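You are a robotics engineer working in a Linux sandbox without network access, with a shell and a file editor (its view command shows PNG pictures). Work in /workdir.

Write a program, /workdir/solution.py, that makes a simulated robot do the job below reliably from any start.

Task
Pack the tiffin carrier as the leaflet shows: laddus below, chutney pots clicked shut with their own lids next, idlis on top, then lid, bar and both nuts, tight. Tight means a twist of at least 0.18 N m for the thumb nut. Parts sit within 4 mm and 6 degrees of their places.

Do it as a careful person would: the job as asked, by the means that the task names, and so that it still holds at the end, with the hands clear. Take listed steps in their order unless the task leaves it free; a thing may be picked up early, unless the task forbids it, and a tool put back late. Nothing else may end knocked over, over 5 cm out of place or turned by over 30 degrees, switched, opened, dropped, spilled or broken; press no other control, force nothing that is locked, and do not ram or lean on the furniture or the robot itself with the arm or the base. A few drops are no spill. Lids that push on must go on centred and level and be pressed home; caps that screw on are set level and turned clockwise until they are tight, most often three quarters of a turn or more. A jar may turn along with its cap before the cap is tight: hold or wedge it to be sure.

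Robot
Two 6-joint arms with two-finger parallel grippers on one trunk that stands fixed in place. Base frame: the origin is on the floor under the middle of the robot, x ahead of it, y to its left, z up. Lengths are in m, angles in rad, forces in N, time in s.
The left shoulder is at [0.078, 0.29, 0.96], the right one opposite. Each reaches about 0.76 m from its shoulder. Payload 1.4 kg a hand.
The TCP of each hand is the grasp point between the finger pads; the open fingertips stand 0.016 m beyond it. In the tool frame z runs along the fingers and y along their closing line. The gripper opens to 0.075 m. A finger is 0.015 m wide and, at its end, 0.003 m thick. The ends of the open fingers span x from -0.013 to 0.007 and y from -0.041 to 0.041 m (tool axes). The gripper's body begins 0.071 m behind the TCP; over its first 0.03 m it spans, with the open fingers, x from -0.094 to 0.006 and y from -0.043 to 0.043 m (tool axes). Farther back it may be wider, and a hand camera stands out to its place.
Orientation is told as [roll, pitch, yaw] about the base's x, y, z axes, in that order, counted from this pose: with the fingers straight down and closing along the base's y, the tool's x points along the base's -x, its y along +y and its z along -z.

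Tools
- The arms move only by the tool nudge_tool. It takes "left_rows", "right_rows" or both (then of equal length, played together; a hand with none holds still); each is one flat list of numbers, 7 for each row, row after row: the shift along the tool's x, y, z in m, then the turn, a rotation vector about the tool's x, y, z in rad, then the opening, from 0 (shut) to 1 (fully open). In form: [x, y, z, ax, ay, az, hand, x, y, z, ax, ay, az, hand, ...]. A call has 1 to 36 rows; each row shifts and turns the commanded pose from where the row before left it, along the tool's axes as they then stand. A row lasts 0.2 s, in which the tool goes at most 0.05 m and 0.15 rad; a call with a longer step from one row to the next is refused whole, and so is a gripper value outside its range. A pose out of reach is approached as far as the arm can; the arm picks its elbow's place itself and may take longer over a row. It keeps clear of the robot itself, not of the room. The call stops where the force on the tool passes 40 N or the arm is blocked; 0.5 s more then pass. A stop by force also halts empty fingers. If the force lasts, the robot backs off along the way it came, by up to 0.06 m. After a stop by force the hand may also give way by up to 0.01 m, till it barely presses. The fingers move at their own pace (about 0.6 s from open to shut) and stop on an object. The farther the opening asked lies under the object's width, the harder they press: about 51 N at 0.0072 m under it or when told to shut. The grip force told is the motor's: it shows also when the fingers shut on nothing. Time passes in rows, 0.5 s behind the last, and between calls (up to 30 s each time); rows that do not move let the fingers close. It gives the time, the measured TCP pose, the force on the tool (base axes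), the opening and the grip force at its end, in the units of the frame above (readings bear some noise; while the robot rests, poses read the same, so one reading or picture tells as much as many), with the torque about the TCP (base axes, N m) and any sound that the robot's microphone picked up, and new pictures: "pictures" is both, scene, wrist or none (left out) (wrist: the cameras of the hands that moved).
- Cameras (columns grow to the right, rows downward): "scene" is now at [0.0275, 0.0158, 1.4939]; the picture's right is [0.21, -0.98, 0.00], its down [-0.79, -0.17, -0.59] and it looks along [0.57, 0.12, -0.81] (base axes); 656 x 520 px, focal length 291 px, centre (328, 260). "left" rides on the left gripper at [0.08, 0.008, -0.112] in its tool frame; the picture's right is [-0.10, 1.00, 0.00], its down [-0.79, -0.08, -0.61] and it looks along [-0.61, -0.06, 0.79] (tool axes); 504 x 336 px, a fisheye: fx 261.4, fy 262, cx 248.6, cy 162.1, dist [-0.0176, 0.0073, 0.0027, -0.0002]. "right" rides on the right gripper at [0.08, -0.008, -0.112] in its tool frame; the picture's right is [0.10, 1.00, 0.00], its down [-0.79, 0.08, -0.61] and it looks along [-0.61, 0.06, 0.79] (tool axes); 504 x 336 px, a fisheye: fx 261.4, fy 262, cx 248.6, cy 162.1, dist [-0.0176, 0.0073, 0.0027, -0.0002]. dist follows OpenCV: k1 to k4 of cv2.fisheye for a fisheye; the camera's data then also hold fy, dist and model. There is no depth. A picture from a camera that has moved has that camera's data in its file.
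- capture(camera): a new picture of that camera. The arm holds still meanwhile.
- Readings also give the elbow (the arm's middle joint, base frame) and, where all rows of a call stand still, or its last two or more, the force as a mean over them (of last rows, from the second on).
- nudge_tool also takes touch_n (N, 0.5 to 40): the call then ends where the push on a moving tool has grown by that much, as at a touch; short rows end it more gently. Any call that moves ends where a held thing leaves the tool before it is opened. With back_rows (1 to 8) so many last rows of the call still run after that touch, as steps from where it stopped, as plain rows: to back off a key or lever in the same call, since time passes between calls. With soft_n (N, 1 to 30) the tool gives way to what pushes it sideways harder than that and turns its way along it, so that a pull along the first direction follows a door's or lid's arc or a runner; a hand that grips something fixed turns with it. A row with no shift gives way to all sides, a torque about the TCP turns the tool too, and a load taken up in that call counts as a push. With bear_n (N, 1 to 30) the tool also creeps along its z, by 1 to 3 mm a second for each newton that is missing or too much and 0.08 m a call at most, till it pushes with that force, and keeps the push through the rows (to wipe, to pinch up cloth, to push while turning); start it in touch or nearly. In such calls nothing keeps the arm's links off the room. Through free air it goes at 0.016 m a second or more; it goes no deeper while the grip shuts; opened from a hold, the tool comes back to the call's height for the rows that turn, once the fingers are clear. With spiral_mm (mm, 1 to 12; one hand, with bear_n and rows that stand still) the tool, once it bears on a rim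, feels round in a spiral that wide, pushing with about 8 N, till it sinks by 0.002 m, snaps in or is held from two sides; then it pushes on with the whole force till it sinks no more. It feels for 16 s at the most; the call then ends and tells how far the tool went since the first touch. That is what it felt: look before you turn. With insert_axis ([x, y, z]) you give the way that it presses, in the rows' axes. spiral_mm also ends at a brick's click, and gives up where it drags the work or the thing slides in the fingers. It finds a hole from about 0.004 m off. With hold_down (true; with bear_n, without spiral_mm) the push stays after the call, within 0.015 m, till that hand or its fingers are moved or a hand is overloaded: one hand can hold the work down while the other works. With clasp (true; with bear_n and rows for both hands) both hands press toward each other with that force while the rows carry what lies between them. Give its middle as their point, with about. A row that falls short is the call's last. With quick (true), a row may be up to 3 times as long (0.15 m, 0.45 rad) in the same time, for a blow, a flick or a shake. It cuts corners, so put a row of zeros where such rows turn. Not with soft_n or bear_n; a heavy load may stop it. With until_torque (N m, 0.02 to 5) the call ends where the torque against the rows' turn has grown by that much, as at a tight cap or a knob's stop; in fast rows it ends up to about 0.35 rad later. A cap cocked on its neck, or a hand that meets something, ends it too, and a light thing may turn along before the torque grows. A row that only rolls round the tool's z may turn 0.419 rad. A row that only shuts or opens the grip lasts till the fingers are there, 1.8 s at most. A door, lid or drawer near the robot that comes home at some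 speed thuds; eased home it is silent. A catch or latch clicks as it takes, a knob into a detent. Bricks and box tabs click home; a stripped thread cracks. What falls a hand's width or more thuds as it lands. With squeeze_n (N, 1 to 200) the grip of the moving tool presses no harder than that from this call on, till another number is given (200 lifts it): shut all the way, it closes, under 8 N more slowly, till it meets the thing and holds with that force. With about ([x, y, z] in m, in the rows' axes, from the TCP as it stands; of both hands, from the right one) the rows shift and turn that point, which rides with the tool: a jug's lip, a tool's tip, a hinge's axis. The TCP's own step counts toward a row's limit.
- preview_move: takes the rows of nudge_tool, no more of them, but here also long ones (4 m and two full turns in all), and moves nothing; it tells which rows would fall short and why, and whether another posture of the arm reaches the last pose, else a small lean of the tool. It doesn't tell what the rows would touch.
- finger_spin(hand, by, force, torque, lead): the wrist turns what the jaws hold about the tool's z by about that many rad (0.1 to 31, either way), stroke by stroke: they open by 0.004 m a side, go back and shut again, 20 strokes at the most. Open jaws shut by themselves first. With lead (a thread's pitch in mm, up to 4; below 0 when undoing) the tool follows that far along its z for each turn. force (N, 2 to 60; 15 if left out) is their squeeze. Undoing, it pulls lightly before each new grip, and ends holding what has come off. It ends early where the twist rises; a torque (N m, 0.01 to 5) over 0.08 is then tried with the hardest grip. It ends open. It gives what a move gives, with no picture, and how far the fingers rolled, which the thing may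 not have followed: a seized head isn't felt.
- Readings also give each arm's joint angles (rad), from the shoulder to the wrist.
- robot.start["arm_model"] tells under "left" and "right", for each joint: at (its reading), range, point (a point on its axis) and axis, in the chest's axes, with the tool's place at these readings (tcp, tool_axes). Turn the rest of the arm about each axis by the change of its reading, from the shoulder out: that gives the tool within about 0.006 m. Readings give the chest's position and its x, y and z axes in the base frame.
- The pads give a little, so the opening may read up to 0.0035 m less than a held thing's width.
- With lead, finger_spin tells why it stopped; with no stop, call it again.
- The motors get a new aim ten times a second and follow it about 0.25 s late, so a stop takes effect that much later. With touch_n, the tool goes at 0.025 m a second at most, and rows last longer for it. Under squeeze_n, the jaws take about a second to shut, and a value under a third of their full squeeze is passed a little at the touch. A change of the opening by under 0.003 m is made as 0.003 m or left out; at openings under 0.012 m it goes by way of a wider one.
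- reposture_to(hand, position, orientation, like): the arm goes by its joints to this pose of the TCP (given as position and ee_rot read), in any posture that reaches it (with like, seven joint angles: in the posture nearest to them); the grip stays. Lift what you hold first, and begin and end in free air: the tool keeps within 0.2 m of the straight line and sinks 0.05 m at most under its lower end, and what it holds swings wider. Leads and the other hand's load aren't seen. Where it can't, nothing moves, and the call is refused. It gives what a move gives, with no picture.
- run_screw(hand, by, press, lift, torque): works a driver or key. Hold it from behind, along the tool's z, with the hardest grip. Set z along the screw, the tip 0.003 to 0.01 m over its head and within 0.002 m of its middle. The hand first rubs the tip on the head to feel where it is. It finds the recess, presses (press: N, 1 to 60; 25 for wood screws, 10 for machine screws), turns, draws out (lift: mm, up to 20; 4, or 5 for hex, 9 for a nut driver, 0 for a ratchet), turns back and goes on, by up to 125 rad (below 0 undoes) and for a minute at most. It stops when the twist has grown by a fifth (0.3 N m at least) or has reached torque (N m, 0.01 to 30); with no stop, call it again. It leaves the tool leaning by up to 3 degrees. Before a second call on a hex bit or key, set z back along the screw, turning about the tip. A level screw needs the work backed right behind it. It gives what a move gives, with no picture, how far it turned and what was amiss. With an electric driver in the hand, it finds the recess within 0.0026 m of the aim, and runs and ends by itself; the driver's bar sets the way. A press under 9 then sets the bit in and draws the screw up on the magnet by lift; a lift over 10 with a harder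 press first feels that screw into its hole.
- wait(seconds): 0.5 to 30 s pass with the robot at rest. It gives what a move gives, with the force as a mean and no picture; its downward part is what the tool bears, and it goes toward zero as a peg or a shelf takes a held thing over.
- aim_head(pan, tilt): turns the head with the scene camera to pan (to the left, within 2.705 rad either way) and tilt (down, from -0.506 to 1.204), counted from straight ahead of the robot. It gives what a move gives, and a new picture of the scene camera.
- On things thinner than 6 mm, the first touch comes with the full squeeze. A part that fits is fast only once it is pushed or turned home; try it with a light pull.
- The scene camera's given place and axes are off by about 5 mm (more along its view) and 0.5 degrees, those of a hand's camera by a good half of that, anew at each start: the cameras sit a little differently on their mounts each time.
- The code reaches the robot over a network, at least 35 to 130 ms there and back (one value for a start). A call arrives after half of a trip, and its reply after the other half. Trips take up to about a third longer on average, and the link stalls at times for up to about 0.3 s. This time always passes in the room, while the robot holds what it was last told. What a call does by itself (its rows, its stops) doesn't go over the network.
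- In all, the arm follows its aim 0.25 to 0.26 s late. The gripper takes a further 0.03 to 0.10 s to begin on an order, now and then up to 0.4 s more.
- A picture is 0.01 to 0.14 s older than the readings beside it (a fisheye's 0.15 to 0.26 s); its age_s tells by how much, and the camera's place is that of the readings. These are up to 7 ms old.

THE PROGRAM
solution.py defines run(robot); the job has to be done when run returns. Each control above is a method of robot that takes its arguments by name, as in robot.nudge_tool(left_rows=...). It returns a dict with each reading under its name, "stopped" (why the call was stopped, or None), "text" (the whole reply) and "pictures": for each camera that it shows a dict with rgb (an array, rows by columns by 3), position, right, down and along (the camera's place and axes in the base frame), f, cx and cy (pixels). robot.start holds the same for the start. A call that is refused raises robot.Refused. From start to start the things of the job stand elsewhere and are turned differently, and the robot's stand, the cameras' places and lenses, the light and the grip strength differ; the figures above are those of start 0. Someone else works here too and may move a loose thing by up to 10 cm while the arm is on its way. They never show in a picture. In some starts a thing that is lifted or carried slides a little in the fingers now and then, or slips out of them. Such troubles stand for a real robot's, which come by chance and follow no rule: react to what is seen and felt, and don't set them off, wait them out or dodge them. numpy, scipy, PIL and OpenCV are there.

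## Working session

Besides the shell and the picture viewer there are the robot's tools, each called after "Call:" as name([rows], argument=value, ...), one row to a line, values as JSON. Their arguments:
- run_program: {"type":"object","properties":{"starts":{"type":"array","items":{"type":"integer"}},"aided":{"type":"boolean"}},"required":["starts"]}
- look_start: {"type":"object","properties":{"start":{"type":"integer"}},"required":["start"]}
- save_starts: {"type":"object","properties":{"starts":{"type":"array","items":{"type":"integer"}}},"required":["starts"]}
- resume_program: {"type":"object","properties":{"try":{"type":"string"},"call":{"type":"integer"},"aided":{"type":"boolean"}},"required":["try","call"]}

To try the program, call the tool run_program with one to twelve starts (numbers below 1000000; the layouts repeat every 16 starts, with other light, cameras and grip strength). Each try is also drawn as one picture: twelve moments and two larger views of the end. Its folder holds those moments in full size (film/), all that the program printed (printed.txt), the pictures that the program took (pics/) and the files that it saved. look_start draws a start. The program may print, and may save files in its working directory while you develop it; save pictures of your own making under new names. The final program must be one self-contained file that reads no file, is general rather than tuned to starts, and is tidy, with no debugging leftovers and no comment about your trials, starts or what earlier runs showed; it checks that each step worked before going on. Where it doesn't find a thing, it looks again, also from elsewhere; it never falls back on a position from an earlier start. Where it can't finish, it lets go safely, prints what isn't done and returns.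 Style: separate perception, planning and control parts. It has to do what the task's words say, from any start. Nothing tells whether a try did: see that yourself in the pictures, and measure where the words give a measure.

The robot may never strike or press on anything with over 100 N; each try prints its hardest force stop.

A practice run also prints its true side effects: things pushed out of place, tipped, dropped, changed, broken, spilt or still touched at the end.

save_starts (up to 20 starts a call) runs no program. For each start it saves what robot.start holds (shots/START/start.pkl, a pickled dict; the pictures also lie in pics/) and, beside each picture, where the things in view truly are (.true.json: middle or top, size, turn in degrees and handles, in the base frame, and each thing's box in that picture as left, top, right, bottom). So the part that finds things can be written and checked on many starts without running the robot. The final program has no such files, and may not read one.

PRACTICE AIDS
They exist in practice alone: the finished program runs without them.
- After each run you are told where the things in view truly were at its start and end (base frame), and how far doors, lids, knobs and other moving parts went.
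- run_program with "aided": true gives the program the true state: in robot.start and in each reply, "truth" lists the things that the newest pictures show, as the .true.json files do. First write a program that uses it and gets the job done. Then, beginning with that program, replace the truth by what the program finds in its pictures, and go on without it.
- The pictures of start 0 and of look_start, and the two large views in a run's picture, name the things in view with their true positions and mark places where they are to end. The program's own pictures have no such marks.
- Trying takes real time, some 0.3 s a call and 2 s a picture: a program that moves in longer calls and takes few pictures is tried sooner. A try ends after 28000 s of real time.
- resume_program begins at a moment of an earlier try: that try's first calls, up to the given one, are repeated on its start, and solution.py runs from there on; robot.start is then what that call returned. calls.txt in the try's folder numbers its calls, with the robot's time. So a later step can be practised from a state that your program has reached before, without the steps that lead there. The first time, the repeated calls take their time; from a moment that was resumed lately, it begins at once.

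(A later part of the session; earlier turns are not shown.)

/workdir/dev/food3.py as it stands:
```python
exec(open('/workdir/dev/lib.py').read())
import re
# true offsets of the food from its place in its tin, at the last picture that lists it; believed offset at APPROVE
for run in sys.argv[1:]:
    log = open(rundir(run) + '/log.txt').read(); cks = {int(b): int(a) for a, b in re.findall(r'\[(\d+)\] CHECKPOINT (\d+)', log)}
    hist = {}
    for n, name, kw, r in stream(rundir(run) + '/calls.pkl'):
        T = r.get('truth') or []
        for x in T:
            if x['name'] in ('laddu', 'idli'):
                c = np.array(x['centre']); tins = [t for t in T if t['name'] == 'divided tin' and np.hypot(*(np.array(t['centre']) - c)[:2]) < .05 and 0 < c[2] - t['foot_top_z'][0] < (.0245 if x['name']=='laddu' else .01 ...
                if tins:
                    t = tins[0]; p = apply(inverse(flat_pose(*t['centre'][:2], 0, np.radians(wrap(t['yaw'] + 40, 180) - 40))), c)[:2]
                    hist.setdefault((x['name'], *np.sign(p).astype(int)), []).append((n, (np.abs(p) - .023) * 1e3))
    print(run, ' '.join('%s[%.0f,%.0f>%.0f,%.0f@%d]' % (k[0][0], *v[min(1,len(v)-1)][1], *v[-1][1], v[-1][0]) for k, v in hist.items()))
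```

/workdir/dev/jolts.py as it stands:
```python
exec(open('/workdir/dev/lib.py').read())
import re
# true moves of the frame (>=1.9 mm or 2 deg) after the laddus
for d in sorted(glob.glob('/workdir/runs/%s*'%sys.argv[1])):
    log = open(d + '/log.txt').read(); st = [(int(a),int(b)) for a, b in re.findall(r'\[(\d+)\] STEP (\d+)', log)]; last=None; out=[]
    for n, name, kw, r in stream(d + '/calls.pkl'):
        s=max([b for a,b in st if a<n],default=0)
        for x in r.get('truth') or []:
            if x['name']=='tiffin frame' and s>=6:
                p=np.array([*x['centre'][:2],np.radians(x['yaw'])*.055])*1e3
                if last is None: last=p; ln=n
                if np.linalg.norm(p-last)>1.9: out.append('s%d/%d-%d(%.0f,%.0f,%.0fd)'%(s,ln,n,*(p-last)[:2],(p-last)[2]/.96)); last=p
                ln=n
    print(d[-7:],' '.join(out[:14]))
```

```bash
cd /workdir; cat src/g_control.py src/h_job.py
```

```text
# =====================================================================================
# Control. The joints are soft and stick: long moves lead each joint by its friction,
# and the last millimetre is made with short pulses.
# =====================================================================================

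STIFFNESS = np.array([80.0, 80.0, 80.0, 10.0, 10.0, 10.0])
LAG = np.array([0.0, 0.0, 0.0, 0.08, 0.08, 0.08])
ROW_TIME, MOST_ROWS, ROW_DIGITS = 0.2, 36, 4
ROW_STEP = np.array([0.046, 0.138])     # the longest shift and turn in one row
JOINT_SETS = grid(*[[0, 1]] * 6)[1:]


class Friction:
    """Learns for each joint how far its aim must lead it: a bias, and a band to either side."""

    def __init__(self, kin):
        self.kin = kin
        self.state = np.zeros((6, 2))
        self.doubt = np.tile(np.eye(2) * 0.005 ** 2, (6, 1, 1))
        self.stick = np.zeros((6, 3))       # what a pulse needs on top of that, by its direction

    def band(self, q):
        torques = np.abs(self.kin.weight_torques(q))
        return np.array([0.008, 0.005, 0.010, 0.019, 0.019, 0.015]) + torques * [0, 0.0022, 0.001, 0.004, 0.004, 0]

    def lead(self, q, side):
        return self.state[:, 0] + side * (self.band(q) + self.state[:, 1])

    def pulse(self, q, step):
        side = np.sign(step)
        return self.lead(q, 1.1 * side) + side * self.stick[np.arange(6), side.astype(int)] + step / 0.9

    def learn_move(self, q, side, lead, travel):
        self.doubt += np.diag([(0.0003 + 0.002 * travel) ** 2, (0.0002 + 0.0015 * travel) ** 2])
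        self.stick *= np.exp(-20 * travel)
        H = np.stack([np.ones(6), side], 1)
        spread = np.einsum("jab,jb->ja", self.doubt, H)
        gain = spread / ((spread * H).sum(1) + 0.002 ** 2)[:, None] * np.abs(side)[:, None]
        self.state += gain * np.clip(lead - self.lead(q, side), -0.008, 0.008)[:, None]
        self.doubt -= gain[:, :, None] * spread[:, None, :]

    def learn_pulse(self, step, moved):
        side = np.sign(step)
        short = side * (step - moved)
        short = np.where(side * moved < 0.4 * np.abs(step), np.maximum(short, 0.0025), short)
        index = np.arange(6), side.astype(int)
        self.stick[index] = np.clip(self.stick[index] + 0.55 * np.abs(side) * np.clip(short, -0.006, 0.006), -0.012, 0.014)


class Tolerance:
    """How exactly a point that rides with the hand is to be placed."""

    def __init__(self, across, height, lean, yaw, down=-EZ):
        self.limits = np.array([across, across, height, lean, lean, yaw])
        self.weights = np.diag(1 / self.limits)
        self.weights[:2, 2] = down[:2] / across

    def along(self, down):
        """The same, for a point that will go on down at a slant."""
        return Tolerance(*self.limits[[0, 2, 3, 5]], down)

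    def error(self, at, goal, point):
        shift = apply(goal, point) - apply(at, point)
        return self.weights @ np.r_[shift, turn_vector(goal[:3, :3] @ at[:3, :3].T)]

    def allows(self, at, goal, point):
        error = self.error(at, goal, point)
        return max(np.hypot(*error[:2]), *np.abs(error[2:])) < 1


class Hand:
    def __init__(self, robot, world, planner, name):
        self.robot, self.world, self.planner, self.name = robot, world, planner, name
        self.arm = world.arms[name]
        self.friction = Friction(self.arm.kin)
        self.aim = self.arm.q       # joint angles of the commanded pose
        self.rounding = np.eye(4)   # by which the commanded pose differs from that of the aim
        self.in_step = False        # whether aim is known to be what the robot was told
        self.opening = MAX_OPENING  # as commanded
        self.squeeze = FULL_SQUEEZE
        self.reply = robot.start
        self.pinching = False       # whether the fingers are shut on something
        self.clicked = False        # whether a lid has been heard to snap shut
        self.way_out = None         # height to which the hand must rise before it goes anywhere else

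    @property
    def at(self):
        return self.arm.tool()

    @property
    def width(self):
        return self.arm.opening

    @property
    def held(self):
        return next((thing for thing in self.world.things if thing.holder == self.name), None)

    # ---- calls ----

    def take_readings(self, reply, way=()):
        self.reply = reply
        self.clicked |= "snap" in reply["text"]
        for name, arm in self.world.arms.items():
            arm.read(reply, way if name == self.name else ())

    def synchronise(self):
        """Makes the commanded pose a known one: where the hand is."""
        T = self.arm.kin.tool(self.arm.q)
        c = [float(v) for v in hand_coordinates(T)]
        self.aim, self.rounding = self.arm.q, np.eye(4)
        try:
            self.take_readings(self.robot.reposture_to(hand=self.name, position=c[:3], orientation=c[3:],
                                                       like=[float(v) for v in np.insert(self.arm.q, 2, 0.0)]))
            self.in_step = True
        except self.robot.Refused:
            self.in_step = False

    def in_rows(self, first, last):
        """Joint angles from the first to the last, with no more than a row's step from each to the next."""
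        count = 1
        while True:
            between = np.linspace(first, last, count + 1)
            T = self.arm.kin.tool(between)
            excess = np.max([gap(*pair) for pair in zip(T, T[1:])] / ROW_STEP)
            if excess < 1:
                return between
            count = int(count * excess) + 1

    def send(self, aims, way=(), **options):
        """Plays joint aims, one a row. Raises a Setback if the robot stops short."""
        limits, rows, last, rounding = self.arm.kin.limits, [], self.aim, self.rounding
        for aim in np.clip(aims, limits[:, 0] + 0.003, limits[:, 1] - 0.003):
            between = self.in_rows(last, aim)
            T = self.arm.kin.tool(between)
            for before, after, passed in zip(T, T[1:], between[1:]):
                row = np.round(move_of(inverse(before @ rounding) @ after), ROW_DIGITS)
                rounding = inverse(after) @ before @ rounding @ small_move(row)
                rows.append((row, passed, rounding))
            last = aim
        batches = np.array_split(np.arange(len(rows)), (len(rows) - 1) // MOST_ROWS + 1)
        for batch in batches:
            flat = [float(v) for i in batch for v in (*rows[i][0], self.opening / MAX_OPENING)]
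            try:
                reply = self.robot.nudge_tool(**{self.name + "_rows": flat}, **options)
            except self.robot.Refused as refusal:
                self.in_step = False
                raise Setback(f"the {self.name} hand's move was refused: {refusal}")
            short = "out of reach" in reply["text"] or "commanded pose is now" in reply["text"]
            stopped = reply["stopped"] or short and "it fell short"
            self.take_readings(reply, way if batch is batches[-1] and not stopped else ())
            self.aim, self.rounding = rows[batch[-1]][1:]
            self.pinching = self.opening == 0 and self.width > 0.003
            if stopped:
                self.aim, self.in_step = self.arm.q, False
                raise Stopped(f"the {self.name} hand was stopped: {stopped}")
            if self.has_lost_load():
                raise Setback(f"the {self.held} slipped out of the {self.name} hand")

    # ---- moves ----

    def exert(self, q, force, point):
        """Lead of the joints with which a point of the hand pushes with a force."""
        T, P, A = self.arm.kin.chain(q)
        lever = (T[..., :3, :3] @ point + T[..., :3, 3])[..., None, :] - P
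        return (np.cross(lever, force) * A).sum(-1) / STIFFNESS

    def bearing_load(self, q):
        """Lead of the joints that carries what the hand holds."""
        thing = self.held
        return self.exert(q, thing.part.weight * EZ, thing.pose[:3, 3]) if thing else 0 * q

    def relaxed(self, q):
        """The aim at which no joint strains against its friction."""
        return q + self.friction.lead(q, 0) + self.bearing_load(q)

    def joint_way(self, poses):
        """The readings that take the real hand through poses."""
        arm, way, flank = self.arm, [self.arm.q], self.arm.side
        for T in poses:
            flank = arm.side_after(flank, arm.solve(T, flank) - way[-1])
            way.append(arm.solve(T, flank))
            if arm.kin.slack(way[-1]) < -0.07:
                raise Setback(f"the {self.name} hand cannot reach that far")
        return np.array(way)

    def follow(self, poses, free=True):
        """Takes the real hand through poses, one a row; free says that it touches nothing."""
        self.follow_joints(self.joint_way(poses), free)

    def aims_along(self, way):
        """A smoothed way, the side toward which each joint moves on it, and the aims that lead along it."""
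        way = np.vstack([way, way[-1], way[-1]])
        way[1:-1] = (way[:-2] + 2 * way[1:-1] + way[2:]) / 4
        steps, sides = np.diff(way, axis=0), [np.zeros(6)]
        for before, step in zip([steps[0], *steps], steps):
            turning = (before * sides[-1] > 0.003) & (step * sides[-1] < 0)
            sides.append(np.clip(sides[-1] + np.where(turning, 0, step / 0.0015), -1, 1))
        way, sides = way[1:], np.array(sides[1:])
        return way, sides, way + self.friction.lead(way, sides) + self.bearing_load(way) + LAG * steps / ROW_TIME

    def follow_joints(self, way, free=True):
        before, (way, sides, aims) = self.arm.q, self.aims_along(way)
        steps = np.diff(way, axis=0, prepend=[before])
        self.send(np.vstack([aims, aims[-1], self.relaxed(way[-1])]), way[:-4])
        steady = (np.abs(sides[-7:].sum(0)) == len(sides[-7:])) & (np.abs(steps[-8:].sum(0)) > 0.006) & free
        self.friction.learn_move(self.arm.q, sides[-1] * steady, aims[-1] - self.bearing_load(way[-1]) - self.arm.q,
                                 min(np.linalg.norm(way[-1] - before), 1.0))

    def go(self, goal, pace=0.028):
        """Goes to a pose by a clear way."""
        self.come_out()
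        opening = max(self.width, self.opening)
        way = self.planner.route(self.name, self.arm.within_reach(goal), opening)
        self.follow(self.planner.timed(self.name, way, opening, pace))

    def straight(self, goal, pace=0.012, free=True):
        way = np.array([hand_coordinates(self.at), hand_coordinates(self.arm.within_reach(goal))])
        self.follow(self.planner.timed(self.name, way, self.width, pace), free)

    def swing(self, point):
        """How a point of the hand moves with the shoulder's pitch."""
        T, P, A = self.arm.kin.chain(self.arm.q)
        return np.cross(A[1], apply(T, point) - P[1])

    def dip(self, depth, point):
        """Lowers a point of the hand by the shoulder alone, so that the other joints stay where they are."""
        steps = np.linspace(0, -depth / self.swing(point)[2], int(abs(depth) / 0.002) + 2)
        self.follow_joints(self.arm.q + steps[:, None] * np.eye(6)[1], False)

    def before_dip(self, goal, depth, point):
        """The pose from which a dip of this depth leads to a goal."""
        _, P, A = self.arm.kin.chain(self.arm.q)
        return turned_about(goal, P[1], A[1] * depth / self.swing(point)[2])

    def spin(self, angle, point, push=0.0, **options):
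        """Turns the hand about the upright through one of its points, pushing down; it stays strained."""
        start, steps = self.at, np.r_[0.3, np.ones(int(abs(angle) / 0.125)), 0.5, 0.2]
        poses = [turned_about(start, apply(start, point), EZ * angle * t) for t in np.cumsum(steps) / steps.sum()]
        way, _, aims = self.aims_along(self.joint_way(poses))
        self.send(aims + self.exert(way, -EZ * push, point), way[:-3], **options)

    def twist(self, point):
        """Clockwise torque of the motors about the upright through a point of the hand, their friction included."""
        lever = -self.at[:3, :3] @ point
        return self.reply[self.name + "_torque"][2] + np.cross(lever, self.reply[self.name + "_ft_force"])[2]

    def wind(self, point, step, count):
        """Turns clockwise about the upright through a point in small steps, and yields the twist after each."""
        start = self.at
        way = self.joint_way([turned_about(start, apply(start, point), -EZ * step * (i + 1)) for i in range(count)])
        for q in way[1:]:
            self.send([q + self.friction.lead(q, np.clip((q - way[0]) / 0.004, -1, 1))] * 2)
            yield self.twist(point)

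    def relax(self):
        if not self.in_step:
            self.synchronise()
        self.send([self.relaxed(self.arm.q)])

    def pulse(self, step):
        """Moves joints by a few mrad; those whose step is zero stay put."""
        before = self.arm.q
        aim = before + self.friction.pulse(before, step) + self.bearing_load(before)
        self.send([aim, aim, self.relaxed(before + step)])
        self.friction.learn_pulse(step, self.arm.q - before)

    def best_step(self, error, tolerance, point):
        """The pulse that leaves the least error, seeing that each joint that moves adds scatter."""
        arm = self.arm
        T, P, A = arm.kin.chain(arm.q)
        J = tolerance.weights @ np.vstack([np.cross(A, apply(T, point) - P).T, A.T])
        weights = (J ** 2).sum(0)
        Js = J * JOINT_SETS[:, None, :]
        steps = np.linalg.solve(Js.transpose(0, 2, 1) @ Js + np.diag(0.02 * weights), (error @ Js)[..., None])[..., 0]
        costs = (((error - steps @ J.T) ** 2).sum(1) + (weights * (0.0007 ** 2 * JOINT_SETS + (0.25 * steps) ** 2)).sum(1))
        step = np.clip(steps[costs.argmin()], -0.015, 0.015)
        return step + (arm.side_after(arm.side, np.sign(step)) - arm.side) * arm.errors[ArmModel.PLAY]

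    def settle(self, goal, tolerance, point=np.zeros(3), tries=12):
        """Corrects the pose till a point of the hand is within the tolerance."""
        goal, stick, stuck = self.arm.within_reach(goal), self.friction.stick.copy(), 0
        while True:
            error = tolerance.error(self.at, goal, point)
            if tolerance.allows(self.at, goal, point):
                return True
            if stuck == 2:
                self.friction.stick = stick
            if stuck == 2 or tries == 0:
                return False
            self.pulse(self.best_step(error, tolerance, point))
            left, tries = np.linalg.norm(tolerance.error(self.at, goal, point)), tries - 1
            stuck = stuck + 1 if left > max(0.8 * np.linalg.norm(error), 3) else 0

    def set_grip(self, opening, squeeze=FULL_SQUEEZE):
        if not self.in_step:
            self.synchronise()
        self.opening = float(np.clip(opening, 0.0, MAX_OPENING))
        options = {} if squeeze == self.squeeze else {"squeeze_n": squeeze}
        self.squeeze = squeeze
        self.send([self.aim] * 2, **options)

    def look(self, tries=1):
        picture = self.world.develop(self.name, self.robot.capture(camera=self.name)["pictures"][self.name])
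        self.world.observe(picture, tries)
        return picture

    # ---- holding ----

    def bringing(self, T):
        """The pose of the hand that brings what it holds to T."""
        return T @ inverse(self.held.pose)

    def has_lost_load(self):
        return bool(self.held) and self.width < 0.4 * self.held.part.width

    def grips(self, part):
        return max(part.width - 0.006, 0.4 * part.width) < self.width < part.width + 0.004

    def shut_on(self, thing, hold):
        """Shuts the fingers, which draws the thing to their middle."""
        self.set_grip(0.0, thing.part.squeeze)
        if not self.grips(thing.part):
            raise Setback(f"the {self.name} hand did not get hold of the {thing}")
        thing.home = thing.home if thing.packed else thing.pose
        thing.packed = isinstance(thing.part, Frame)
        self.world.hand_over(thing, self.name)
        thing.pose = shifted(thing.pose, -EY * (thing.pose @ hold)[1, 3])
        self.world.loosen([thing], np.array([0.0004, 0.001, 0.0004, 0.03, 0.015, 0.03]), self.at)

    def let_go(self):
        """Opens the fingers; where they are hemmed in, a little higher up, so that they do not wedge."""
        thing = self.held
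        opening = max(self.width, thing.part.width) + thing.part.release
        self.world.hand_over(thing, None)
        self.relax()
        for _ in range(4):
            self.set_grip(opening, self.squeeze)
            if self.width > opening - 0.0007:
                return
            self.set_grip(min(self.width - 0.001, opening - 0.003), self.squeeze)
            self.rise(0.004)

    def rise(self, height):
        self.straight(shifted(self.at, EZ * height))

    def come_out(self):
        """Lets go of what the fingers pinch but are not to carry, and rises from where they have reached into."""
        if not self.in_step:
            self.synchronise()
        if self.pinching and not self.held:
            self.relax()
            self.set_grip(self.width + 0.012, self.squeeze)
        if self.way_out is not None:
            self.rise(max(self.way_out - self.at[2, 3], 0.003))
            self.way_out = None

    def press(self, force, point):
        """Pushes down with a point of the hand and eases off again."""
        q = self.arm.q
        leads = np.array([self.exert(q, -EZ * force * share, point) for share in (0.15, 0.3, 0.5, 0.7, 0.85, 1, 1, 1, 0.6, 0.3, 0)])
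        self.send(self.relaxed(q) + leads)
# =====================================================================================
# The job.
# =====================================================================================

PARKED = {"left": (0.14, 0.48, 0.99, 0.0, 0.0, 0.9), "right": (0.21, -0.30, 1.0, 0.0, 0.0, 0.0)}
PARTS = {"left": [(Tin(), 3), (Lid(), 1)],
         "right": [(Laddu(), 4), (Idli(), 4), (Cap("red"), 1), (Cap("green"), 1), (Pot("red"), 1), (Pot("green"), 1),
                   (Bar(), 1), (Nut(), 2)]}


class Surveyor:
    def __init__(self, robot):
        self.robot = robot
        self.world = World(robot.start)
        self.planner = Planner(self.world)
        self.hands = {name: Hand(robot, self.world, self.planner, name) for name in HANDS}
        self.trays, self.frame, self.seat_votes = {}, None, {}

    # ---- looking round ----

    def park(self, hand):
        hand.go(hand_pose(PARKED[hand.name]))

    def overview(self, pan=0.1, tilt=0.98):
        reply = self.robot.aim_head(pan=pan, tilt=tilt)
        self.hands["left"].take_readings(reply)
        picture = self.world.develop("scene", reply["pictures"]["scene"])
        self.world.observe(picture, 3)
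        return picture

    def find_layout(self):
        world = self.world
        for hand in self.hands.values():
            self.park(hand)
        for pan, tilt in ((0.1, 0.98), (0.35, 0.9), (-0.2, 0.9), (0.1, 1.15)):
            picture = self.overview(pan, tilt)
            for T in world.find_trays(picture):
                if all(gap(T, tray.pose)[0] > 0.2 for tray in world.all(Tray)):
                    world.track(picture, world.add(Tray(), T, on_level(0.01, 0.04)), 3)
            if len(world.all(Tray)) == 2:
                self.trays = dict(zip(HANDS, sorted(world.all(Tray), key=lambda tray: -tray.pose[1, 3])))
                middle = np.mean([tray.pose[:3, 3] for tray in self.trays.values()], 0)
                for T in world.find(picture, Frame(), middle, 0.24, TABLE_Z):
                    if world.ground(T[:3, 3]) == TABLE_Z:
                        self.frame = world.add(Frame(), T, on_level(0.005, 0.1))
                        self.frame.packed = True
                        world.track(picture, self.frame)
                        self.planner.unknown_top = TABLE_Z + TRAY_FLOOR + HANDLE_Z + HANDLE_R
                        return
        raise Setback("the trays and the frame were not found")

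    def stock(self, side):
        return [thing for thing in self.world.things if any(thing.part is part for part, _ in PARTS[side])]

    def missing(self, side, credit=0):
        counts = [(part, count - sum(t.part is part and t.credit >= credit for t in self.world.things))
                  for part, count in PARTS[side]]
        return [(part, count) for part, count in counts if count > 0]

    def take_stock(self, picture, side):
        world = self.world
        for thing in self.stock(side):
            if thing.credit <= 0 or thing.sight == "missed" and thing.credit < 3:
                world.remove(thing)
        for part, count in self.missing(side):
            for T in world.find(picture, part, self.trays[side].pose[:3, 3], 0.2):
                if count > 0 and world.is_vacant(part, T):
                    world.track(picture, world.add(part, T, first_spread(part)))
                    count -= 1
        for tin in world.all(Tin):
            if tin.sight == "seen":
                self.seat_votes[tin] = self.seat_votes.get(tin, 0.0) + world.seat_evidence(picture, tin)

    def tour(self, hand, point, distances, count, tries=2):
        """Yields pictures of a point from several sides."""
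        for view in self.planner.viewpoints(hand.name, point, distances, count, hand.opening):
            if hand.arm.slack(view) > 0.03:
                try:
                    hand.go(view)
                except Setback:
                    continue
                yield hand.look(tries)

    def calibrate(self, side):
        """Fixes an arm's errors by the edges of its tray, till several views in a row agree."""
        hand, tray = self.hands[side], self.trays[side]
        before = self.world.state()
        for _ in range(3):
            agreed = 0
            for count in (1, 4):
                for _ in self.tour(hand, tray.pose[:3, 3] - 0.08 * EX, (0.29, 0.38), count, 3):
                    agreed += 1 if tray.sight == "seen" and tray.share > 0.65 else -1
            if agreed >= 3:
                return
            self.world.restore(before)
        raise Setback(f"the {side} hand's camera does not show its tray where it should")

    def survey(self, side):
        """Looks at a tray from many sides: this finds its parts and calibrates the arm further."""
        hand, tray = self.hands[side], self.trays[side]
        self.calibrate(side)
        for offset, count in ((0.01, 4), (0.08, 2), (-0.03, 3), (0.1, 3), (0.03, 4)):
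            for picture in self.tour(hand, tray.pose[:3, 3] + offset * EX, (0.22, 0.33), count):
                self.take_stock(picture, side)
            if not self.missing(side, credit=2):
                break
        if self.missing(side, credit=1):
            raise Setback("not found: " + ", ".join(part.name for part, _ in self.missing(side, credit=1)))
        list(self.tour(hand, self.frame.pose[:3, 3] + 0.04 * EZ, (0.26, 0.38), 2, 3))
        self.park(hand)
```

```bash
cd /workdir; cat src/f_plan.py
```

```text
# =====================================================================================
# Planning: room for the hand, ways between poses, viewpoints, and how to hold things.
# A hand pose is planned as x, y, z, roll, pitch, yaw (see hand_pose).
# =====================================================================================

AMPLE_ROOM = 0.03
HOVER = 0.035           # a hand stops this far above a thing to look at it
ARM_LENGTH = 0.3        # weighs a turn of the hand against a shift
EASY_REACH, STROKE_STEP = 0.48, 0.05
TRUNK_FRONT, TRUNK_TOP = 0.10, 1.0
SIDE_ROOM = {"left": 0.25, "right": 0.10}   # how far past the outer edge of the trays an arm may swing
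BACK_ROOM = 0.07                            # and how far past their far edge
ARM_BERTH, WRIST_BERTH = 0.02, 0.018        # the robot keeps its arms this far apart, and a wrist so much farther


def spheres_round(cans):
    """Small spheres along the upper edges of cans and over their undersides."""
    circles = []
    for x, y, inner, outer, bottom, top in cans:
        circles += [(x, y, bottom + 0.002, r) for r in np.arange(outer - 0.002, inner - 0.001, -0.012)]
        circles += [(x, y, top - 0.002, outer - 0.002)] * (top > bottom + 0.004)
    points = np.vstack([ring(np.array([x, y, z]), r, "", max(6, int((r + 0.002) / 0.0016)))[0] for x, y, z, r in circles])
    return np.c_[points, np.full(len(points), 0.002)]


def distance_to_cans(spheres, cans):
    """Least gap between each set of spheres and the cans, which count as standing on the table."""
    flat = np.float32(spheres.reshape(-1, 4))
    gaps = np.full(len(flat), AMPLE_ROOM, np.float32)
    index = np.arange(len(flat))
    x, y, z, r = flat.T
    for cx, cy, inner, outer, _, top in np.float32(cans[np.argsort(-cans[:, 5])]):
        low = z - r < top + AMPLE_ROOM
        if not low.all():
            index, x, y, z, r = (a[low] for a in (index, x, y, z, r))
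        rho = np.sqrt((x - cx) ** 2 + (y - cy) ** 2)
        near = np.flatnonzero(rho - r < outer + AMPLE_ROOM)
        side = np.maximum(rho[near] - outer, inner - rho[near] if inner > 0 else -1)
        above = z[near] - top
        here = np.hypot(np.maximum(side, 0), np.maximum(above, 0)) + np.minimum(np.maximum(side, above), 0) - r[near]
        gaps[index[near]] = np.minimum(gaps[index[near]], here)
    return gaps.reshape(spheres.shape[:-1]).min(-1)


def with_berth(spheres):
    """The spheres of an arm, which end with the three of its wrist, as the other arm must keep off them."""
    spheres = spheres.copy()
    spheres[..., -3:, 3] += WRIST_BERTH
    return spheres


def screened(points, eye, spheres):
    """Which points lie behind a sphere, seen from the eye."""
    rays, centres = unit(points - eye), spheres[:, :3] - eye
    along = np.clip(rays @ centres.T, 0, np.linalg.norm(points - eye, axis=1)[:, None])
    return ((centres ** 2).sum(1) - 2 * along * (rays @ centres.T) + along ** 2 < (spheres[:, 3] + 0.004) ** 2).any(1)


def next_try(misses, catch, view):
    """Where a rod most likely is, given where it was missed; pictures leave most doubt along the view."""
    places = grid(*[np.arange(-16, 17) * catch / 4] * 2, [0.0])
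    chance = (1 + ((places @ view / 2.5) ** 2 + (places @ np.cross(EZ, view)) ** 2) / catch ** 2) ** -2.0
    for miss in misses:
        chance *= 1 - 0.9 * np.exp(-(np.linalg.norm((places - miss)[:, :2], axis=1) / (1.15 * catch)) ** 4)
    return places[chance.argmax()]


def path_length(way):
    steps = np.diff(way, axis=-2)
    return np.maximum(np.linalg.norm(steps[..., :3], axis=-1), ARM_LENGTH * np.linalg.norm(steps[..., 3:], axis=-1))


def subdivided(way, parts):
    t = (np.arange(parts) / parts)[:, None]
    legs = way[..., :-1, None, :] * (1 - t) + way[..., 1:, None, :] * t
    return np.concatenate([legs.reshape(way.shape[:-2] + (-1, 6)), way[..., -1:, :]], -2)


class Goal:
    """A place for a thing, on another thing or else in the base frame; it is reached from this far above."""

    def __init__(self, base, offset, lift, cost=0.0):
        self.base, self.offset, self.lift, self.cost = base, offset, lift, cost

    @property
    def pose(self):
        return self.base.pose @ self.offset if self.base else self.offset

    def moved(self, by):
        return Goal(self.base, self.offset @ by, self.lift, self.cost)

    def above(self, height):
        return self.pose @ pose(p=EZ * height)


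class Planner:
    def __init__(self, world):
        self.world = world
        self.unknown_top = TABLE_Z + ROD_TOP     # things not found yet may stand this high
        self.dice = np.random.default_rng(0)

    def load(self, hand):
        """Spheres round what the hand holds, in its tool frame."""
        held = [thing for thing in self.world.things if thing.holder == hand]
        return np.vstack([np.zeros((0, 4))] + [carried(t.pose, spheres_round(t.part.cans())) for t in held])

    def obstacles(self, hand, without=()):
        world = self.world
        without = [*without] + [thing for thing in world.things if thing.holder == hand]
        cans = [world.cans(without)] + [placed_cans(thing.part.fittings(), thing.pose) for thing in world.things
                                        if thing.packed and thing not in without]
        x, y = np.linspace(-1, 1, 21) * (TRAY_HALF_X - 0.006), np.linspace(-1, 1, 21) * (TRAY_HALF_Y - 0.006)
        rim = np.vstack([grid(x, y[[0, -1]], [0]), grid(x[[0, -1]], y, [0])])
        for tray in world.all(Tray):
            cans.append(np.c_[apply(tray.pose, rim)[:, :2], np.tile([0, 0.008, 0, TABLE_Z + TRAY_RIM - 0.004], (len(rim), 1))])
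        cans.append([[*arm.kin.shoulder[:2], 0, 0.055, 0, 1.05] for arm in world.arms.values()])
        return np.vstack(cans)

    def room(self, hand, T, opening, cans, load=np.zeros((0, 4))):
        """For each of a stack of hand poses: the least gap to anything, and the joints' slack."""
        arm = self.world.arms[hand]
        q = arm.solve(T)
        slack, gaps = arm.kin.slack(q), np.full(T.shape[:-2], -AMPLE_ROOM)
        reached = slack > -0.2
        own = carried(T[reached], np.vstack([hand_spheres(opening), load]))
        links = arm.link_spheres(q[reached])
        lowest = (own[..., 2] - own[..., 3]).min(-1)
        over_table = lowest - self.unknown_top
        over_table = np.where((self.unknown_top > TABLE_Z) | (over_table < 0), over_table, 3 * over_table)
        trunk = (np.maximum(own[..., 0] - TRUNK_FRONT, own[..., 2] - TRUNK_TOP) - own[..., 3]).min(-1)
        whole = np.concatenate([own[:, ::6], own[:, -len(load) - 12:], links], 1)
        gaps[reached] = np.min([distance_to_cans(own, cans), distance_to_cans(links[:, 9:], cans), over_table, trunk,
                                self.inside_bounds(whole), self.from_other_arm(hand, whole)], 0)
        return gaps, slack

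    def inside_bounds(self, spheres):
        trays = np.array([tray.pose[:2, 3] for tray in self.world.all(Tray)])
        if len(trays) < 2:
            return np.full(len(spheres), AMPLE_ROOM)
        x, y, z, r = np.moveaxis(spheres, -1, 0)
        left = trays[:, 1].max() + TRAY_HALF_Y + SIDE_ROOM["left"] - y
        right = y - (trays[:, 1].min() - TRAY_HALF_Y - SIDE_ROOM["right"])
        back = trays[:, 0].max() + TRAY_HALF_X + BACK_ROOM - x
        return (np.minimum(np.minimum(left, right), back) - r).min(-1) + 0.02

    def from_other_arm(self, hand, spheres):
        other = with_berth(self.world.arms[other_hand(hand)].spheres())
        spheres, other = with_berth(spheres), np.vstack([other[:-30:5], other[-30:]])
        gaps = np.full(len(spheres), AMPLE_ROOM)
        near = np.flatnonzero(np.abs(spheres[..., 1, None] - np.percentile(other[:, 1], [0, 50, 100])).min((1, 2)) < 0.18)
        for chunk in np.array_split(near, len(near) // 200 + 1):
            part = spheres[chunk]
            squares = ((part[..., :3] ** 2).sum(-1)[..., None] + (other[:, :3] ** 2).sum(-1)
                       - 2 * part[..., :3] @ other[:, :3].T)
            gaps[chunk] = (np.sqrt(np.abs(squares)) - part[..., 3:] - other[:, 3]).min((1, 2), initial=1.0) - ARM_BERTH
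        return gaps

    def route(self, hand, goal, opening):
        """Corners of a clear way from where the hand is to the goal; a load is kept about level."""
        ends = np.array([hand_coordinates(self.world.arms[hand].tool()), hand_coordinates(goal)])
        cans, load = self.obstacles(hand), self.load(hand)
        end_gaps, end_slack = self.room(hand, hand_pose(ends), opening, cans, load)
        if end_slack[1] < -0.02:
            raise Setback(f"the {hand} hand cannot reach that far")
        end_slack = np.maximum(end_slack, -0.05)

        def fault(ways, parts):
            poses = subdivided(ways, parts)
            gaps, slack = self.room(hand, hand_pose(poses), opening, cans, load)
            away = [np.linalg.norm(poses[..., :3] - end[:3], axis=-1) for end in ends]
            wanted = np.minimum(np.minimum(*(g - 0.002 + 0.2 * d for g, d in zip(end_gaps, away))), 0.018)
            return np.maximum((wanted - gaps).max(-1), 0) + 0.4 * np.maximum(min(0.06, *end_slack) - 0.005 - slack.min(-1), 0)

        if fault(ends[None], 30)[0] == 0:
            return ends
        middle = ends + [[0.15], [-0.15]] * (ends[1] - ends[0]) + [0, 0, 0.03, 0, 0, 0]
        spread = np.tile([0.06, 0.05, 0.05, 0.0, 0.05 if len(load) else 0.2, 0.3], (2, 1))
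        best, least = None, np.inf
        for round_ in range(9):
            corners = middle + spread * self.dice.normal(size=(50, 2, 6)) * self.dice.uniform(0.2, 1.2, (50, 1, 1))
            ways = np.concatenate([np.tile(ends[:1], (50, 1, 1)), corners, np.tile(ends[1:], (50, 1, 1))], 1)
            faults = fault(ways, 10)
            costs = 40 * faults + path_length(ways).sum(-1)
            order = np.argsort(costs)
            if costs[order[0]] < least:
                best, least, left_over = ways[order[0]], costs[order[0]], faults[order[0]]
            if left_over == 0 and round_ >= 1:
                break
            middle, spread = (best[1:3] + corners[order[:5]].mean(0)) / 2, spread * 0.85
        if left_over > 0.008:
            raise Setback(f"the {hand} hand finds no clear way")
        return best

    def timed(self, hand, way, opening, pace):
        """One pose for each row: slow where there is little room and toward the ends."""
        dense = subdivided(way, 24)
        along = np.r_[0, np.cumsum(path_length(dense))]
        gaps = self.room(hand, hand_pose(dense), opening, self.obstacles(hand), self.load(hand))[0]
        limits = np.clip(gaps, min(0.006, pace), pace)
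        limits = (limits + 0.4 * np.abs(along[:, None] - along)).min(1)
        marks = [0.0]
        while marks[-1] < along[-1]:
            ease = min(0.004 + 0.7 * marks[-1], 0.0012 + 0.55 * (along[-1] - marks[-1]))
            marks.append(min(marks[-1] + min(np.interp(marks[-1], along, limits), ease), along[-1]))
        return hand_pose(np.array([np.interp(marks[1:] or [0.0], along, column) for column in dense.T]).T)

    def poses_facing(self, hand, point, distances, opening, n=1200):
        """Hand poses with room round them, drawn at random, from which its camera looks toward a point."""
        arm, draw = self.world.arms[hand], self.dice.uniform
        outward = bearing(point - arm.kin.shoulder)
        R = (about(2, outward + draw(-0.4, 0.4, n)) @ about(1, -draw(-0.2, 0.6, n))
             @ about(0, draw(-0.25, 0.25, n)) @ about(2, draw(-1.3, 1.3, n)) @ FINGERS_DOWN)
        rays = unit([-0.33, 0, 0.94]) * draw(*distances, (n, 1))
        T = np.tile(np.eye(4), (n, 1, 1))
        T[:, :3, :3] = R
        T[:, :3, 3] = point - (R @ (arm.mount()[:3, 3] + rays)[..., None])[..., 0]
        T = T[(arm.slack(T) > 0.1) & ((R @ unit(rays)[..., None])[:, 2, 0] < -0.35)]
        return T[self.room(hand, T, opening, self.obstacles(hand), self.load(hand))[0] > 0.025]

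    def clearest(self, hand, T, things, opening):
        """Of a stack of hand poses, the one with room round it from which most of these things show."""
        world, arm = self.world, self.world.arms[hand]
        if len(T) == 0:
            return None
        gaps, slack = self.room(hand, T, opening, self.obstacles(hand), self.load(hand))
        held = [thing for thing in world.things if thing.holder == hand]
        standing = world.cans(held + [thing for thing in things if not thing.part.period])

        def shown(tool):
            camera, count = tool @ arm.mount(), 0
            spheres = carried(tool, hand_spheres(opening)[:-len(CAMERA_BOOM)])
            cans = np.vstack([standing] + [placed_cans(thing.part.cans(), tool @ thing.pose) for thing in held])
            for thing in things:
                points = apply(thing.pose, joined(thing.part.outline(apply(inverse(thing.pose), camera[:3, 3])))[0])
                count += ((np.abs(unit(apply(inverse(camera), points))[:, :2]) < (0.75, 0.55)).all(1)
                          & ~screened(points, camera[:3, 3], spheres)
                          & ~hidden(points + 0.001 * EZ, camera[:3, 3], cans, -0.0007)).sum()
            return count

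        return max(T[(gaps > 0.012) & (slack > 0.05)], key=shown, default=None)

    def viewpoints(self, hand, point, distances, count, opening=MAX_OPENING):
        """Hand poses, as unlike each other as may be, from which its camera has a point in plain view."""
        arm, T = self.world.arms[hand], self.poses_facing(hand, point, distances, opening)
        if len(T) == 0:
            return []
        q = arm.solve(T) * [2, 2, 2, 1.5, 1.5, 0.7]
        chosen = [np.linalg.norm(q - np.median(q, 0), axis=1).argmin()]
        while len(chosen) < count:
            chosen.append(np.linalg.norm(q[:, None] - q[chosen], axis=2).min(1).argmax())
        tour = chosen[:1]
        while set(chosen) - set(tour):
            tour.append(min(set(chosen) - set(tour), key=lambda i: np.linalg.norm(q[i] - q[tour[-1]])))
        return list(T[tour])

    def ease(self, hand, T, opening, cans, lift, lean=0.1):
        """How well poses suit the hand, as a gap in m: room round it, and reach there and lifted, where it may lean."""
        arm = self.world.arms[hand]
        raised = T.copy()
        raised[..., 2, 3] += lift
        q = arm.solve(T)
        ease = 0.1 * np.minimum(arm.kin.slack(q), arm.slack(raised) + 0.02 + lean) - 0.001
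        fit = ease > 0
        ease[fit] = np.minimum(ease[fit], self.room(hand, T[fit], opening, cans)[0])
        ease[~fit] -= 0.01
        awkward = 0.0003 * np.nan_to_num(4 * q[..., 4] ** 2 + q[..., 5] ** 2) + 0.014 * (1 + T[..., 2, 2])
        return np.minimum(ease, 0.009 + 0.1 * ease) - awkward * np.clip(ease / 0.01, 0.2, 1.0)

    def goal_ease(self, hand, part, goal, holds, without=()):
        """Ease of each hold at a goal, for each turn of the part."""
        T = goal.pose @ part.turns()[:, None] @ holds
        cans, lean = self.obstacles(hand, without), 0.0 if part.hole is not None else 0.1
        return self.ease(hand, T, part.width + part.release, cans, goal.lift, lean) - goal.cost

    def best_hold(self, hand, things, goals):
        """The ease, the thing and the hold (in its frame) that suit the hand best for one of the goals."""
        part, choices = things[0].part, []
        holds, turns = part.holds(), part.turns()
        at_goal = np.max([self.goal_ease(hand, part, goal, holds, things).max(0) for goal in goals], 0)
        for thing in things:
            at_start = self.ease(hand, thing.pose @ turns[:, None] @ holds, thing.opening, self.obstacles(hand, [thing]), HOVER)
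            ease = -0.003 * np.logaddexp(-at_start.max(0) / 0.003, -at_goal / 0.003)
            best = ease.argmax()
            choices.append((ease[best], thing, turns[at_start[:, best].argmax()] @ holds[best]))
        return max(choices, key=lambda choice: choice[0])

    def best_push(self, hand, top, without):
        """The pose of the shut hand that has its fingertips' corner on a point, to push it down."""
        T = hand_pose(grid([top[0]], [top[1]], [top[2]], [0], [-0.2, -0.3, -0.5, -0.6, -0.7], np.arange(24) * np.pi / 12))
        T = T @ pose(p=-FINGERTIP[0])
        return T[self.ease(hand, T, 0.0, self.obstacles(hand, without), HOVER).argmax()]

    def holds_round(self, hand, nut, opening):
        """For each lean of the hand: its holds on a nut, turned step by step, and at which of them it has room."""
        place, cans = nut.pose[:3, 3], self.obstacles(hand, [nut])
        outward = bearing(place - self.world.arms[hand].kin.shoulder)
        turns = np.array([flat_pose(*place, outward + yaw) for yaw in np.arange(-1.7, 1.71, STROKE_STEP)])
        for hold in nut.part.turning_holds():
            gaps, slack = self.room(hand, turns @ hold, opening, cans)
            yield inverse(nut.pose) @ turns @ hold, (gaps > 0.002) & (slack > 0.12)

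    def turning_hand(self, nut):
        """The right hand runs a nut down, unless it has to stretch for it more than the left."""
        stretch = {hand: np.hypot(*(nut.pose[:3, 3] - arm.kin.shoulder)[:2]) for hand, arm in self.world.arms.items()}
        return "left" if stretch["right"] > max(stretch["left"], EASY_REACH) else "right"

    def stroke(self, hand, nut, opening, most):
        """The hold from which a hand can turn a nut clockwise the farthest, and by what angle."""
        strokes = []
        for holds, fit in self.holds_round(hand, nut, opening):
            runs = ndimage.label(fit)[0]
            longest = np.flatnonzero(runs == np.bincount(runs, fit).argmax())
            steps = min(len(longest) - 1, round(most / STROKE_STEP)) * fit.any()
            strokes.append((holds[longest[(len(longest) + steps) // 2]], steps * STROKE_STEP))
        hold, angle = max(strokes, key=lambda stroke: min(stroke[1], 2.5))
        if angle < 0.4:
            raise Setback(f"the {hand} hand has no room to turn the nut")
        return hold, angle

    def steadying_hold(self, hand, nut, opening, away_from):
        """The hold on a nut that leaves the most room for the other arm, upright over another place."""
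        holds = np.vstack([holds[fit] for holds, fit in self.holds_round(hand, nut, opening)])
        if len(holds) == 0:
            raise Setback(f"the {hand} hand has no room to hold the nut")
        arm, other = self.world.arms[hand], self.world.arms[other_hand(hand)]
        q = arm.solve(nut.pose @ holds)
        spheres = with_berth(np.concatenate([carried(nut.pose @ holds, hand_spheres(opening)), arm.link_spheres(q)], 1))
        offsets, along = (spheres[..., :3] - away_from) * [1, 1, 0], unit((other.kin.shoulder - away_from) * [1, 1, 0])
        offsets -= np.maximum(offsets @ along, 0)[..., None] * along
        widths = np.interp(spheres[..., 2] - away_from[2], [0.0, 0.06], [0.02, 0.07])
        room = (np.linalg.norm(offsets, axis=-1) - spheres[..., 3] - widths).min(-1)
        return holds[(room + 0.03 * np.minimum(arm.kin.slack(q), 0.35)).argmax()]

    def best_goal(self, hand, thing, goals):
        """The goal for a held thing, and its turn there, that suit the hand best. With a nut, the camera
        is to look away from the carrier, so that the rod's tip stands out against the table."""
        hold = inverse(thing.pose)
        ease = np.array([self.goal_ease(hand, thing.part, goal, hold[None])[:, 0] for goal in goals])
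        if isinstance(thing.part, Nut) and goals[0].base:
            outward = unit(goals[0].offset[:2, 3]) @ -(thing.part.turns() @ hold)[:, :2, 0].T
            ease += 0.008 * np.minimum(outward, 0.5)
        i, j = np.unravel_index(ease.argmax(), ease.shape)
        return goals[i].moved(thing.part.turns()[j])
```

```bash
cd /workdir; export OMP_NUM_THREADS=1 OPENBLAS_NUM_THREADS=1; for s in 36 38 40; do echo == $s; grep -n -B7 -A6 "does not go all the way" runs/028_start$s/log.txt | cut -c1-220 | head -24; done; echo == 39; grep -n -B8 -A10 "does not sit right" runs/028_start39/log.txt | cut -c1-240 | head -40
```

```text
== 36
340-[282]      pulse [0.  6.7 0.  0.  2.9 0. ] got [ 0.3  3.7 -0.5  1.7  5.  -0.8]
341-[283]      pulse [ 0.   3.6  0.  -1.1 -2.4 -1.2] got [ 0.1  7.4  0.5 -0.4 -1.6 -1.4]
342-[284]      pulse [ 0.  -4.   0.  -1.2 -0.9  0. ] got [-2.1 -7.1 -0.8 -0.7 -2.6 -0.2]
343-[285]      pulse [ 0.   3.5  0.   0.  -1.9  0. ] got [-0.1  4.4  0.7  0.3  0.2 -0.9]
344-[285]   settle True 4 pulses [-0.5 -1.  -2.7 -0.7  0.8  1.6] -> [-0.1  0.5  0.4  5.5 -5.1  0.7]
345-[286]   move r 4 [385. -50. 837.] err [0.8 0.7 4.2] 0.1deg dq [  0.  -3. -13.  15.   1.   0.] bend 1.33 F [3.6, 1.4, 0.8] w 41.2
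346-[286]   LEAVE red pot [ 1.  -0.2  2.1 -0.8 -0.3  0.2]
347:[286] the red pot does not go all the way down
348-[287]   move r 9 [385. -50. 884.] err [0.1 0.4 0.7] 0.4deg dq [ 0. -5.  6. -6. -0. -3.] bend 1.23 F [2.0, 1.4, -0.6] w 41.2
349-[288]   move r 3 [383. -52. 889.] err [-1.1 -1.2 -1.3] 0.4deg dq [-0.  1.  4.  2.  1. -0.] bend 1.21 F [-1.5, -0.9, -1.9] w 41.2
350-[289] look r cam 0.4mm 0.09deg tra:100 fra:75 red:100(0.3,0.1) pot:89 div:81 lid:54
351-[289]   settle True 0 pulses [ 1.2  0.7  1.5  2.5 -4.7 -1.7] -> [ 1.2  0.7  1.5  2.5 -4.7 -1.7]
352-[290]   move r 9 [384. -51. 843.] err [-0.4  0.   1.3] 0.3deg dq [ 1. -4.  0.  2.  1.  6.] bend 1.33 F [1.0, -0.6, -1.1] w 41.2
353-[291] look r cam 0.2mm 0.11deg tra:100 fra:82 gre:77 pot:85 div:80
== 38
316-[258] look r cam 0.7mm 0.24deg tra:100 fra:89 redC:94 red:83(0.3,0.9) gre:100 bar:76 pot:76
317-[258]   settle True 0 pulses [ -1.4  -2.    1.5 -28.9  35.4   1. ] -> [ -1.4  -2.    1.5 -28.9  35.4   1. ]
318-[259]   move r 9 [401. -77. 834.] err [ 1.2  1.  -1.8] 0.3deg dq [  0.  16. -21.  12.   0.   2.] bend 0.89 F [1.4, 1.4, -1.6] w 41.8
319-[260] look r cam 0.4mm 0.03deg tra:100 gre:93 bar:56
320-[260]   settle True 0 pulses [-0.4 -0.7  0.6  5.2 -5.3  1.7] -> [-0.4 -0.7  0.6  5.2 -5.3  1.7]
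321-[261]   move r 4 [401. -78. 832.] err [ 1.  -0.1  5. ] 0.4deg dq [ -2.   3. -25.  26.   0.  -4.] bend 0.90 F [6.7, 5.7, -0.1] w 41.8
322-[261]   LEAVE red pot [-0.1  0.7  2.9 -3.4 -5.6  1.2]
323:[261] the red pot does not go all the way down
324-[262]   move r 10 [402. -76. 884.] err [1.3 2.3 0.4] 0.3deg dq [  2.  10. -19.   9.  -2.   6.] bend 0.87 F [1.3, 1.3, -0.7] w 41.8
325-[263]   move r 16 [398. -79. 888.] err [0.6 1.1 2.9] 0.2deg dq [  1.   6. -21.  21.   0.   5.] bend 1.20 F [3.4, 4.4, 0.9] w 41.8
326-[264] look r cam 0.7mm 0.14deg tra:100 fra:58(1.7,1.2) idl:97 idl:93 idl:100 idl:83 redC:100 greC:97 red:90(0.3,0.5) gre:100 div:82 pot:88(0.9,1.2)
327-[264]   settle True 0 pulses [ 0.9  0.2 -2.9 12.2 -2.7 22.2] -> [ 0.9  0.2 -2.9 12.2 -2.7 22.2]
328-[265]   move r 9 [399. -78. 838.] err [0.9 1.4 1.6] 0.3deg dq [ 1. -1. -6.  3. -1.  3.] bend 1.33 F [-0.6, -0.5, -0.9] w 41.8
329-[266] look r cam 0.6mm 0.15deg tra:100 idl:92 idl:93 greC:100 gre:100 div:53 pot:50
== 40
336-[278]      pulse [ 0.   0.   0.   3.  -2.3  0. ] got [ 0.2  0.  -0.5 -0.7 -1.8 -0.4]
337-[279]      pulse [0.  0.  0.  4.2 0.  0. ] got [-1.8  0.1 -0.1  0.4  0.  -0.6]
338-[280]      pulse [ 0.   0.   0.   4.5 -3.4 -3. ] got [-0.   0.1 -0.6  1.9 -4.2 -3.9]
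339-[281]      pulse [0.  0.  0.  3.2 0.  1.7] got [ 1.5 -0.3 -0.1  4.5 -0.   4.1]
340-[281]   settle True 8 pulses [-2.3 -2.  -4.6 -4.2  7.  -2.7] -> [  0.8  -0.4  -0.2   4.  -10.7   0.8]
341-[282]   move r 4 [362. -51. 831.] err [1.3 1.1 4.2] 0.1deg dq [  0.  -2. -15.  16.   1.   0.] bend 1.42 F [4.1, 3.3, 0.5] w 41.4
342-[282]   LEAVE red pot [ 1.5 -0.6  2.1 -0.9 -0.6  0. ]
343:[282] the red pot does not go all the way down
344-[283]   move r 10 [365. -48. 886.] err [2.6 2.9 2. ] 0.8deg dq [ 1.  0. -8. -5. -0. -0.] bend 1.29 F [1.8, 0.7, -0.9] w 41.4
345-[284]   move r 3 [364. -49. 888.] err [3.4 3.1 3.4] 0.9deg dq [  0.   0. -14.  -1.  -1.   1.] bend 1.29 F [3.8, 3.7, 0.7] w 41.4
346-[285] look r cam 0.4mm 0.09deg tra:100 fra:59 red:100(0.0,0.2) pot:94 div:83 lid:64
347-[286]      pulse [0.  4.1 6.2 8.4 2.4 0.8] got [-2.6  8.   0.3  8.7  2.3  2.1]
348-[286]   settle True 1 pulses [ -3.2  -3.4  -3.  -12.5  13.4   0.7] -> [-1.7 -0.1 -0.   0.1  2.   5.1]
349-[287]   move r 9 [361. -51. 838.] err [-0.3  0.9  2.1] 0.3deg dq [ 2. -2. -5.  7.  1. -3.] bend 1.40 F [0.4, -0.1, -0.7] w 41.4
== 39
637-[514]      pulse [-3.1  2.7  0.   2.9  3.7  8.2] got [-0.9  7.2 -2.9  2.2  0.5  1.6]
638-[515]      pulse [ 0.  -2.8  0.   3.1  6.6  6.7] got [ 0.9 -0.2 -0.2  0.2  0.7 -0.1]
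639-[515]   settle False 8 pulses [  0.6  -1.7  -1.9  -8.1   3.2 -13.9] -> [ 0.3 -1.4  0.7  0.7  1.1 -9.8]
640-[516]   move r 4 [363.  34. 944.] err [-0.9  1.3  5.9] 0.8deg dq [ 3. -8. -9.  8. -1. -6.] bend 1.11 F [0.4, -0.4, 0.2] w 48.4
641-[516]   LEAVE bar [ 1.  -1.   2.8 -9.   1.7  8.1]
642-[519]   move r 9 [363.  35. 985.] err [0.2 1.  1.9] 0.2deg dq [  1.   2. -10.   5.   0.   0.] bend 0.94 F [2.1, 2.0, -0.1] w 62.4
643-[520] look r cam 0.2mm 0.05deg tra:100 fra:62(1.4,0.6) bar:82(3.5,1.1) lid:70
644-[520]   APPROVE bar [ 0.2 -1.5  3.   1.1  6.7  7.9] 0.82
645:[520] the bar does not sit right
646-[521]   move r 3 [362.  34. 983.] err [-0.3  0.3  4.4] 0.8deg dq [ -0. -11.   3.  -4.  -3.  -1.] bend 1.00 F [-1.4, -1.3, -1.1] w 62.4
647-[522] look r cam 0.3mm 0.05deg tra:100 fra:50 bar:79 lid:74
648-[522]   settle True 0 pulses [  0.9  -0.7   0.  -12.2   6.8  -1.7] -> [  0.9  -0.7   0.  -12.2   6.8  -1.7]
649-[523]   move r 8 [362.  35. 945.] err [-0.   1.9  0.9] 0.2deg dq [ 2.  3. -7.  0. -2.  2.] bend 1.13 F [0.8, 1.2, 0.5] w 62.4
650-[524]      pulse [ 0.   1.2  3.2  3.   6.  -2.5] got [-2.5 -0.5  1.8 -1.2  3.6 -2.2]
651-[525]      pulse [ 0.   0.   4.1  1.6 -1.3  0. ] got [-0.7 -0.4 -0.2  1.3 -3.1 -0.5]
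652-[526]      pulse [0.  0.  4.6 0.  0.  0. ] got [ 0.6  0.3  7.  -0.2  0.5  0.1]
653-[526]   settle True 3 pulses [-0.  -1.8 -1.8 -3.6  0.4 -0.5] -> [ 0.4  0.5  0.6  3.3 -3.2 -0.2]
654-[527] look r cam 0.5mm 0.10deg fra:54 bar:81 lid:72
655-[529]   move r 10 [361.  33. 986.] err [-0.7 -0.1 -1.4] 0.3deg dq [2. 3. 0. 3. 2. 1.] bend 0.95 F [0.7, 1.5, -1.3] w 48.4
```

```bash
cd /workdir; export OMP_NUM_THREADS=1 OPENBLAS_NUM_THREADS=1; python3 dev/food3.py 028 2>&1 | tail -30 | cut -c1-220; python3 dev/jolts.py 028 2>&1 | tail -30 | cut -c1-220
```

```text
028 l[1,-0>2,-4@953] l[2,-3>0,-2@953] l[-0,1>1,-0@953] l[-0,-1>-3,-0@953] i[1,-2>1,-3@953] i[-1,-0>-1,-1@953] i[1,0>2,1@953] i[-0,-1>-1,-0@953]
start33 
start34 
start35 s26/940-941(0,2,-1d) s26/956-957(0,1,-2d)
start36 s26/968-969(-1,-1,-2d)
start37 
start38 s26/897-898(-1,0,-2d) s26/955-956(-1,-1,-2d)
start39 s14/300-301(-1,8,8d) s26/903-904(0,0,-2d)
start40 s26/951-952(0,1,-2d)
start41 
start42 
start43 s6/124-125(-8,5,-2d) s6/125-126(0,1,3d) s6/128-129(0,3,4d) s6/130-131(4,-2,0d)
start44 
```

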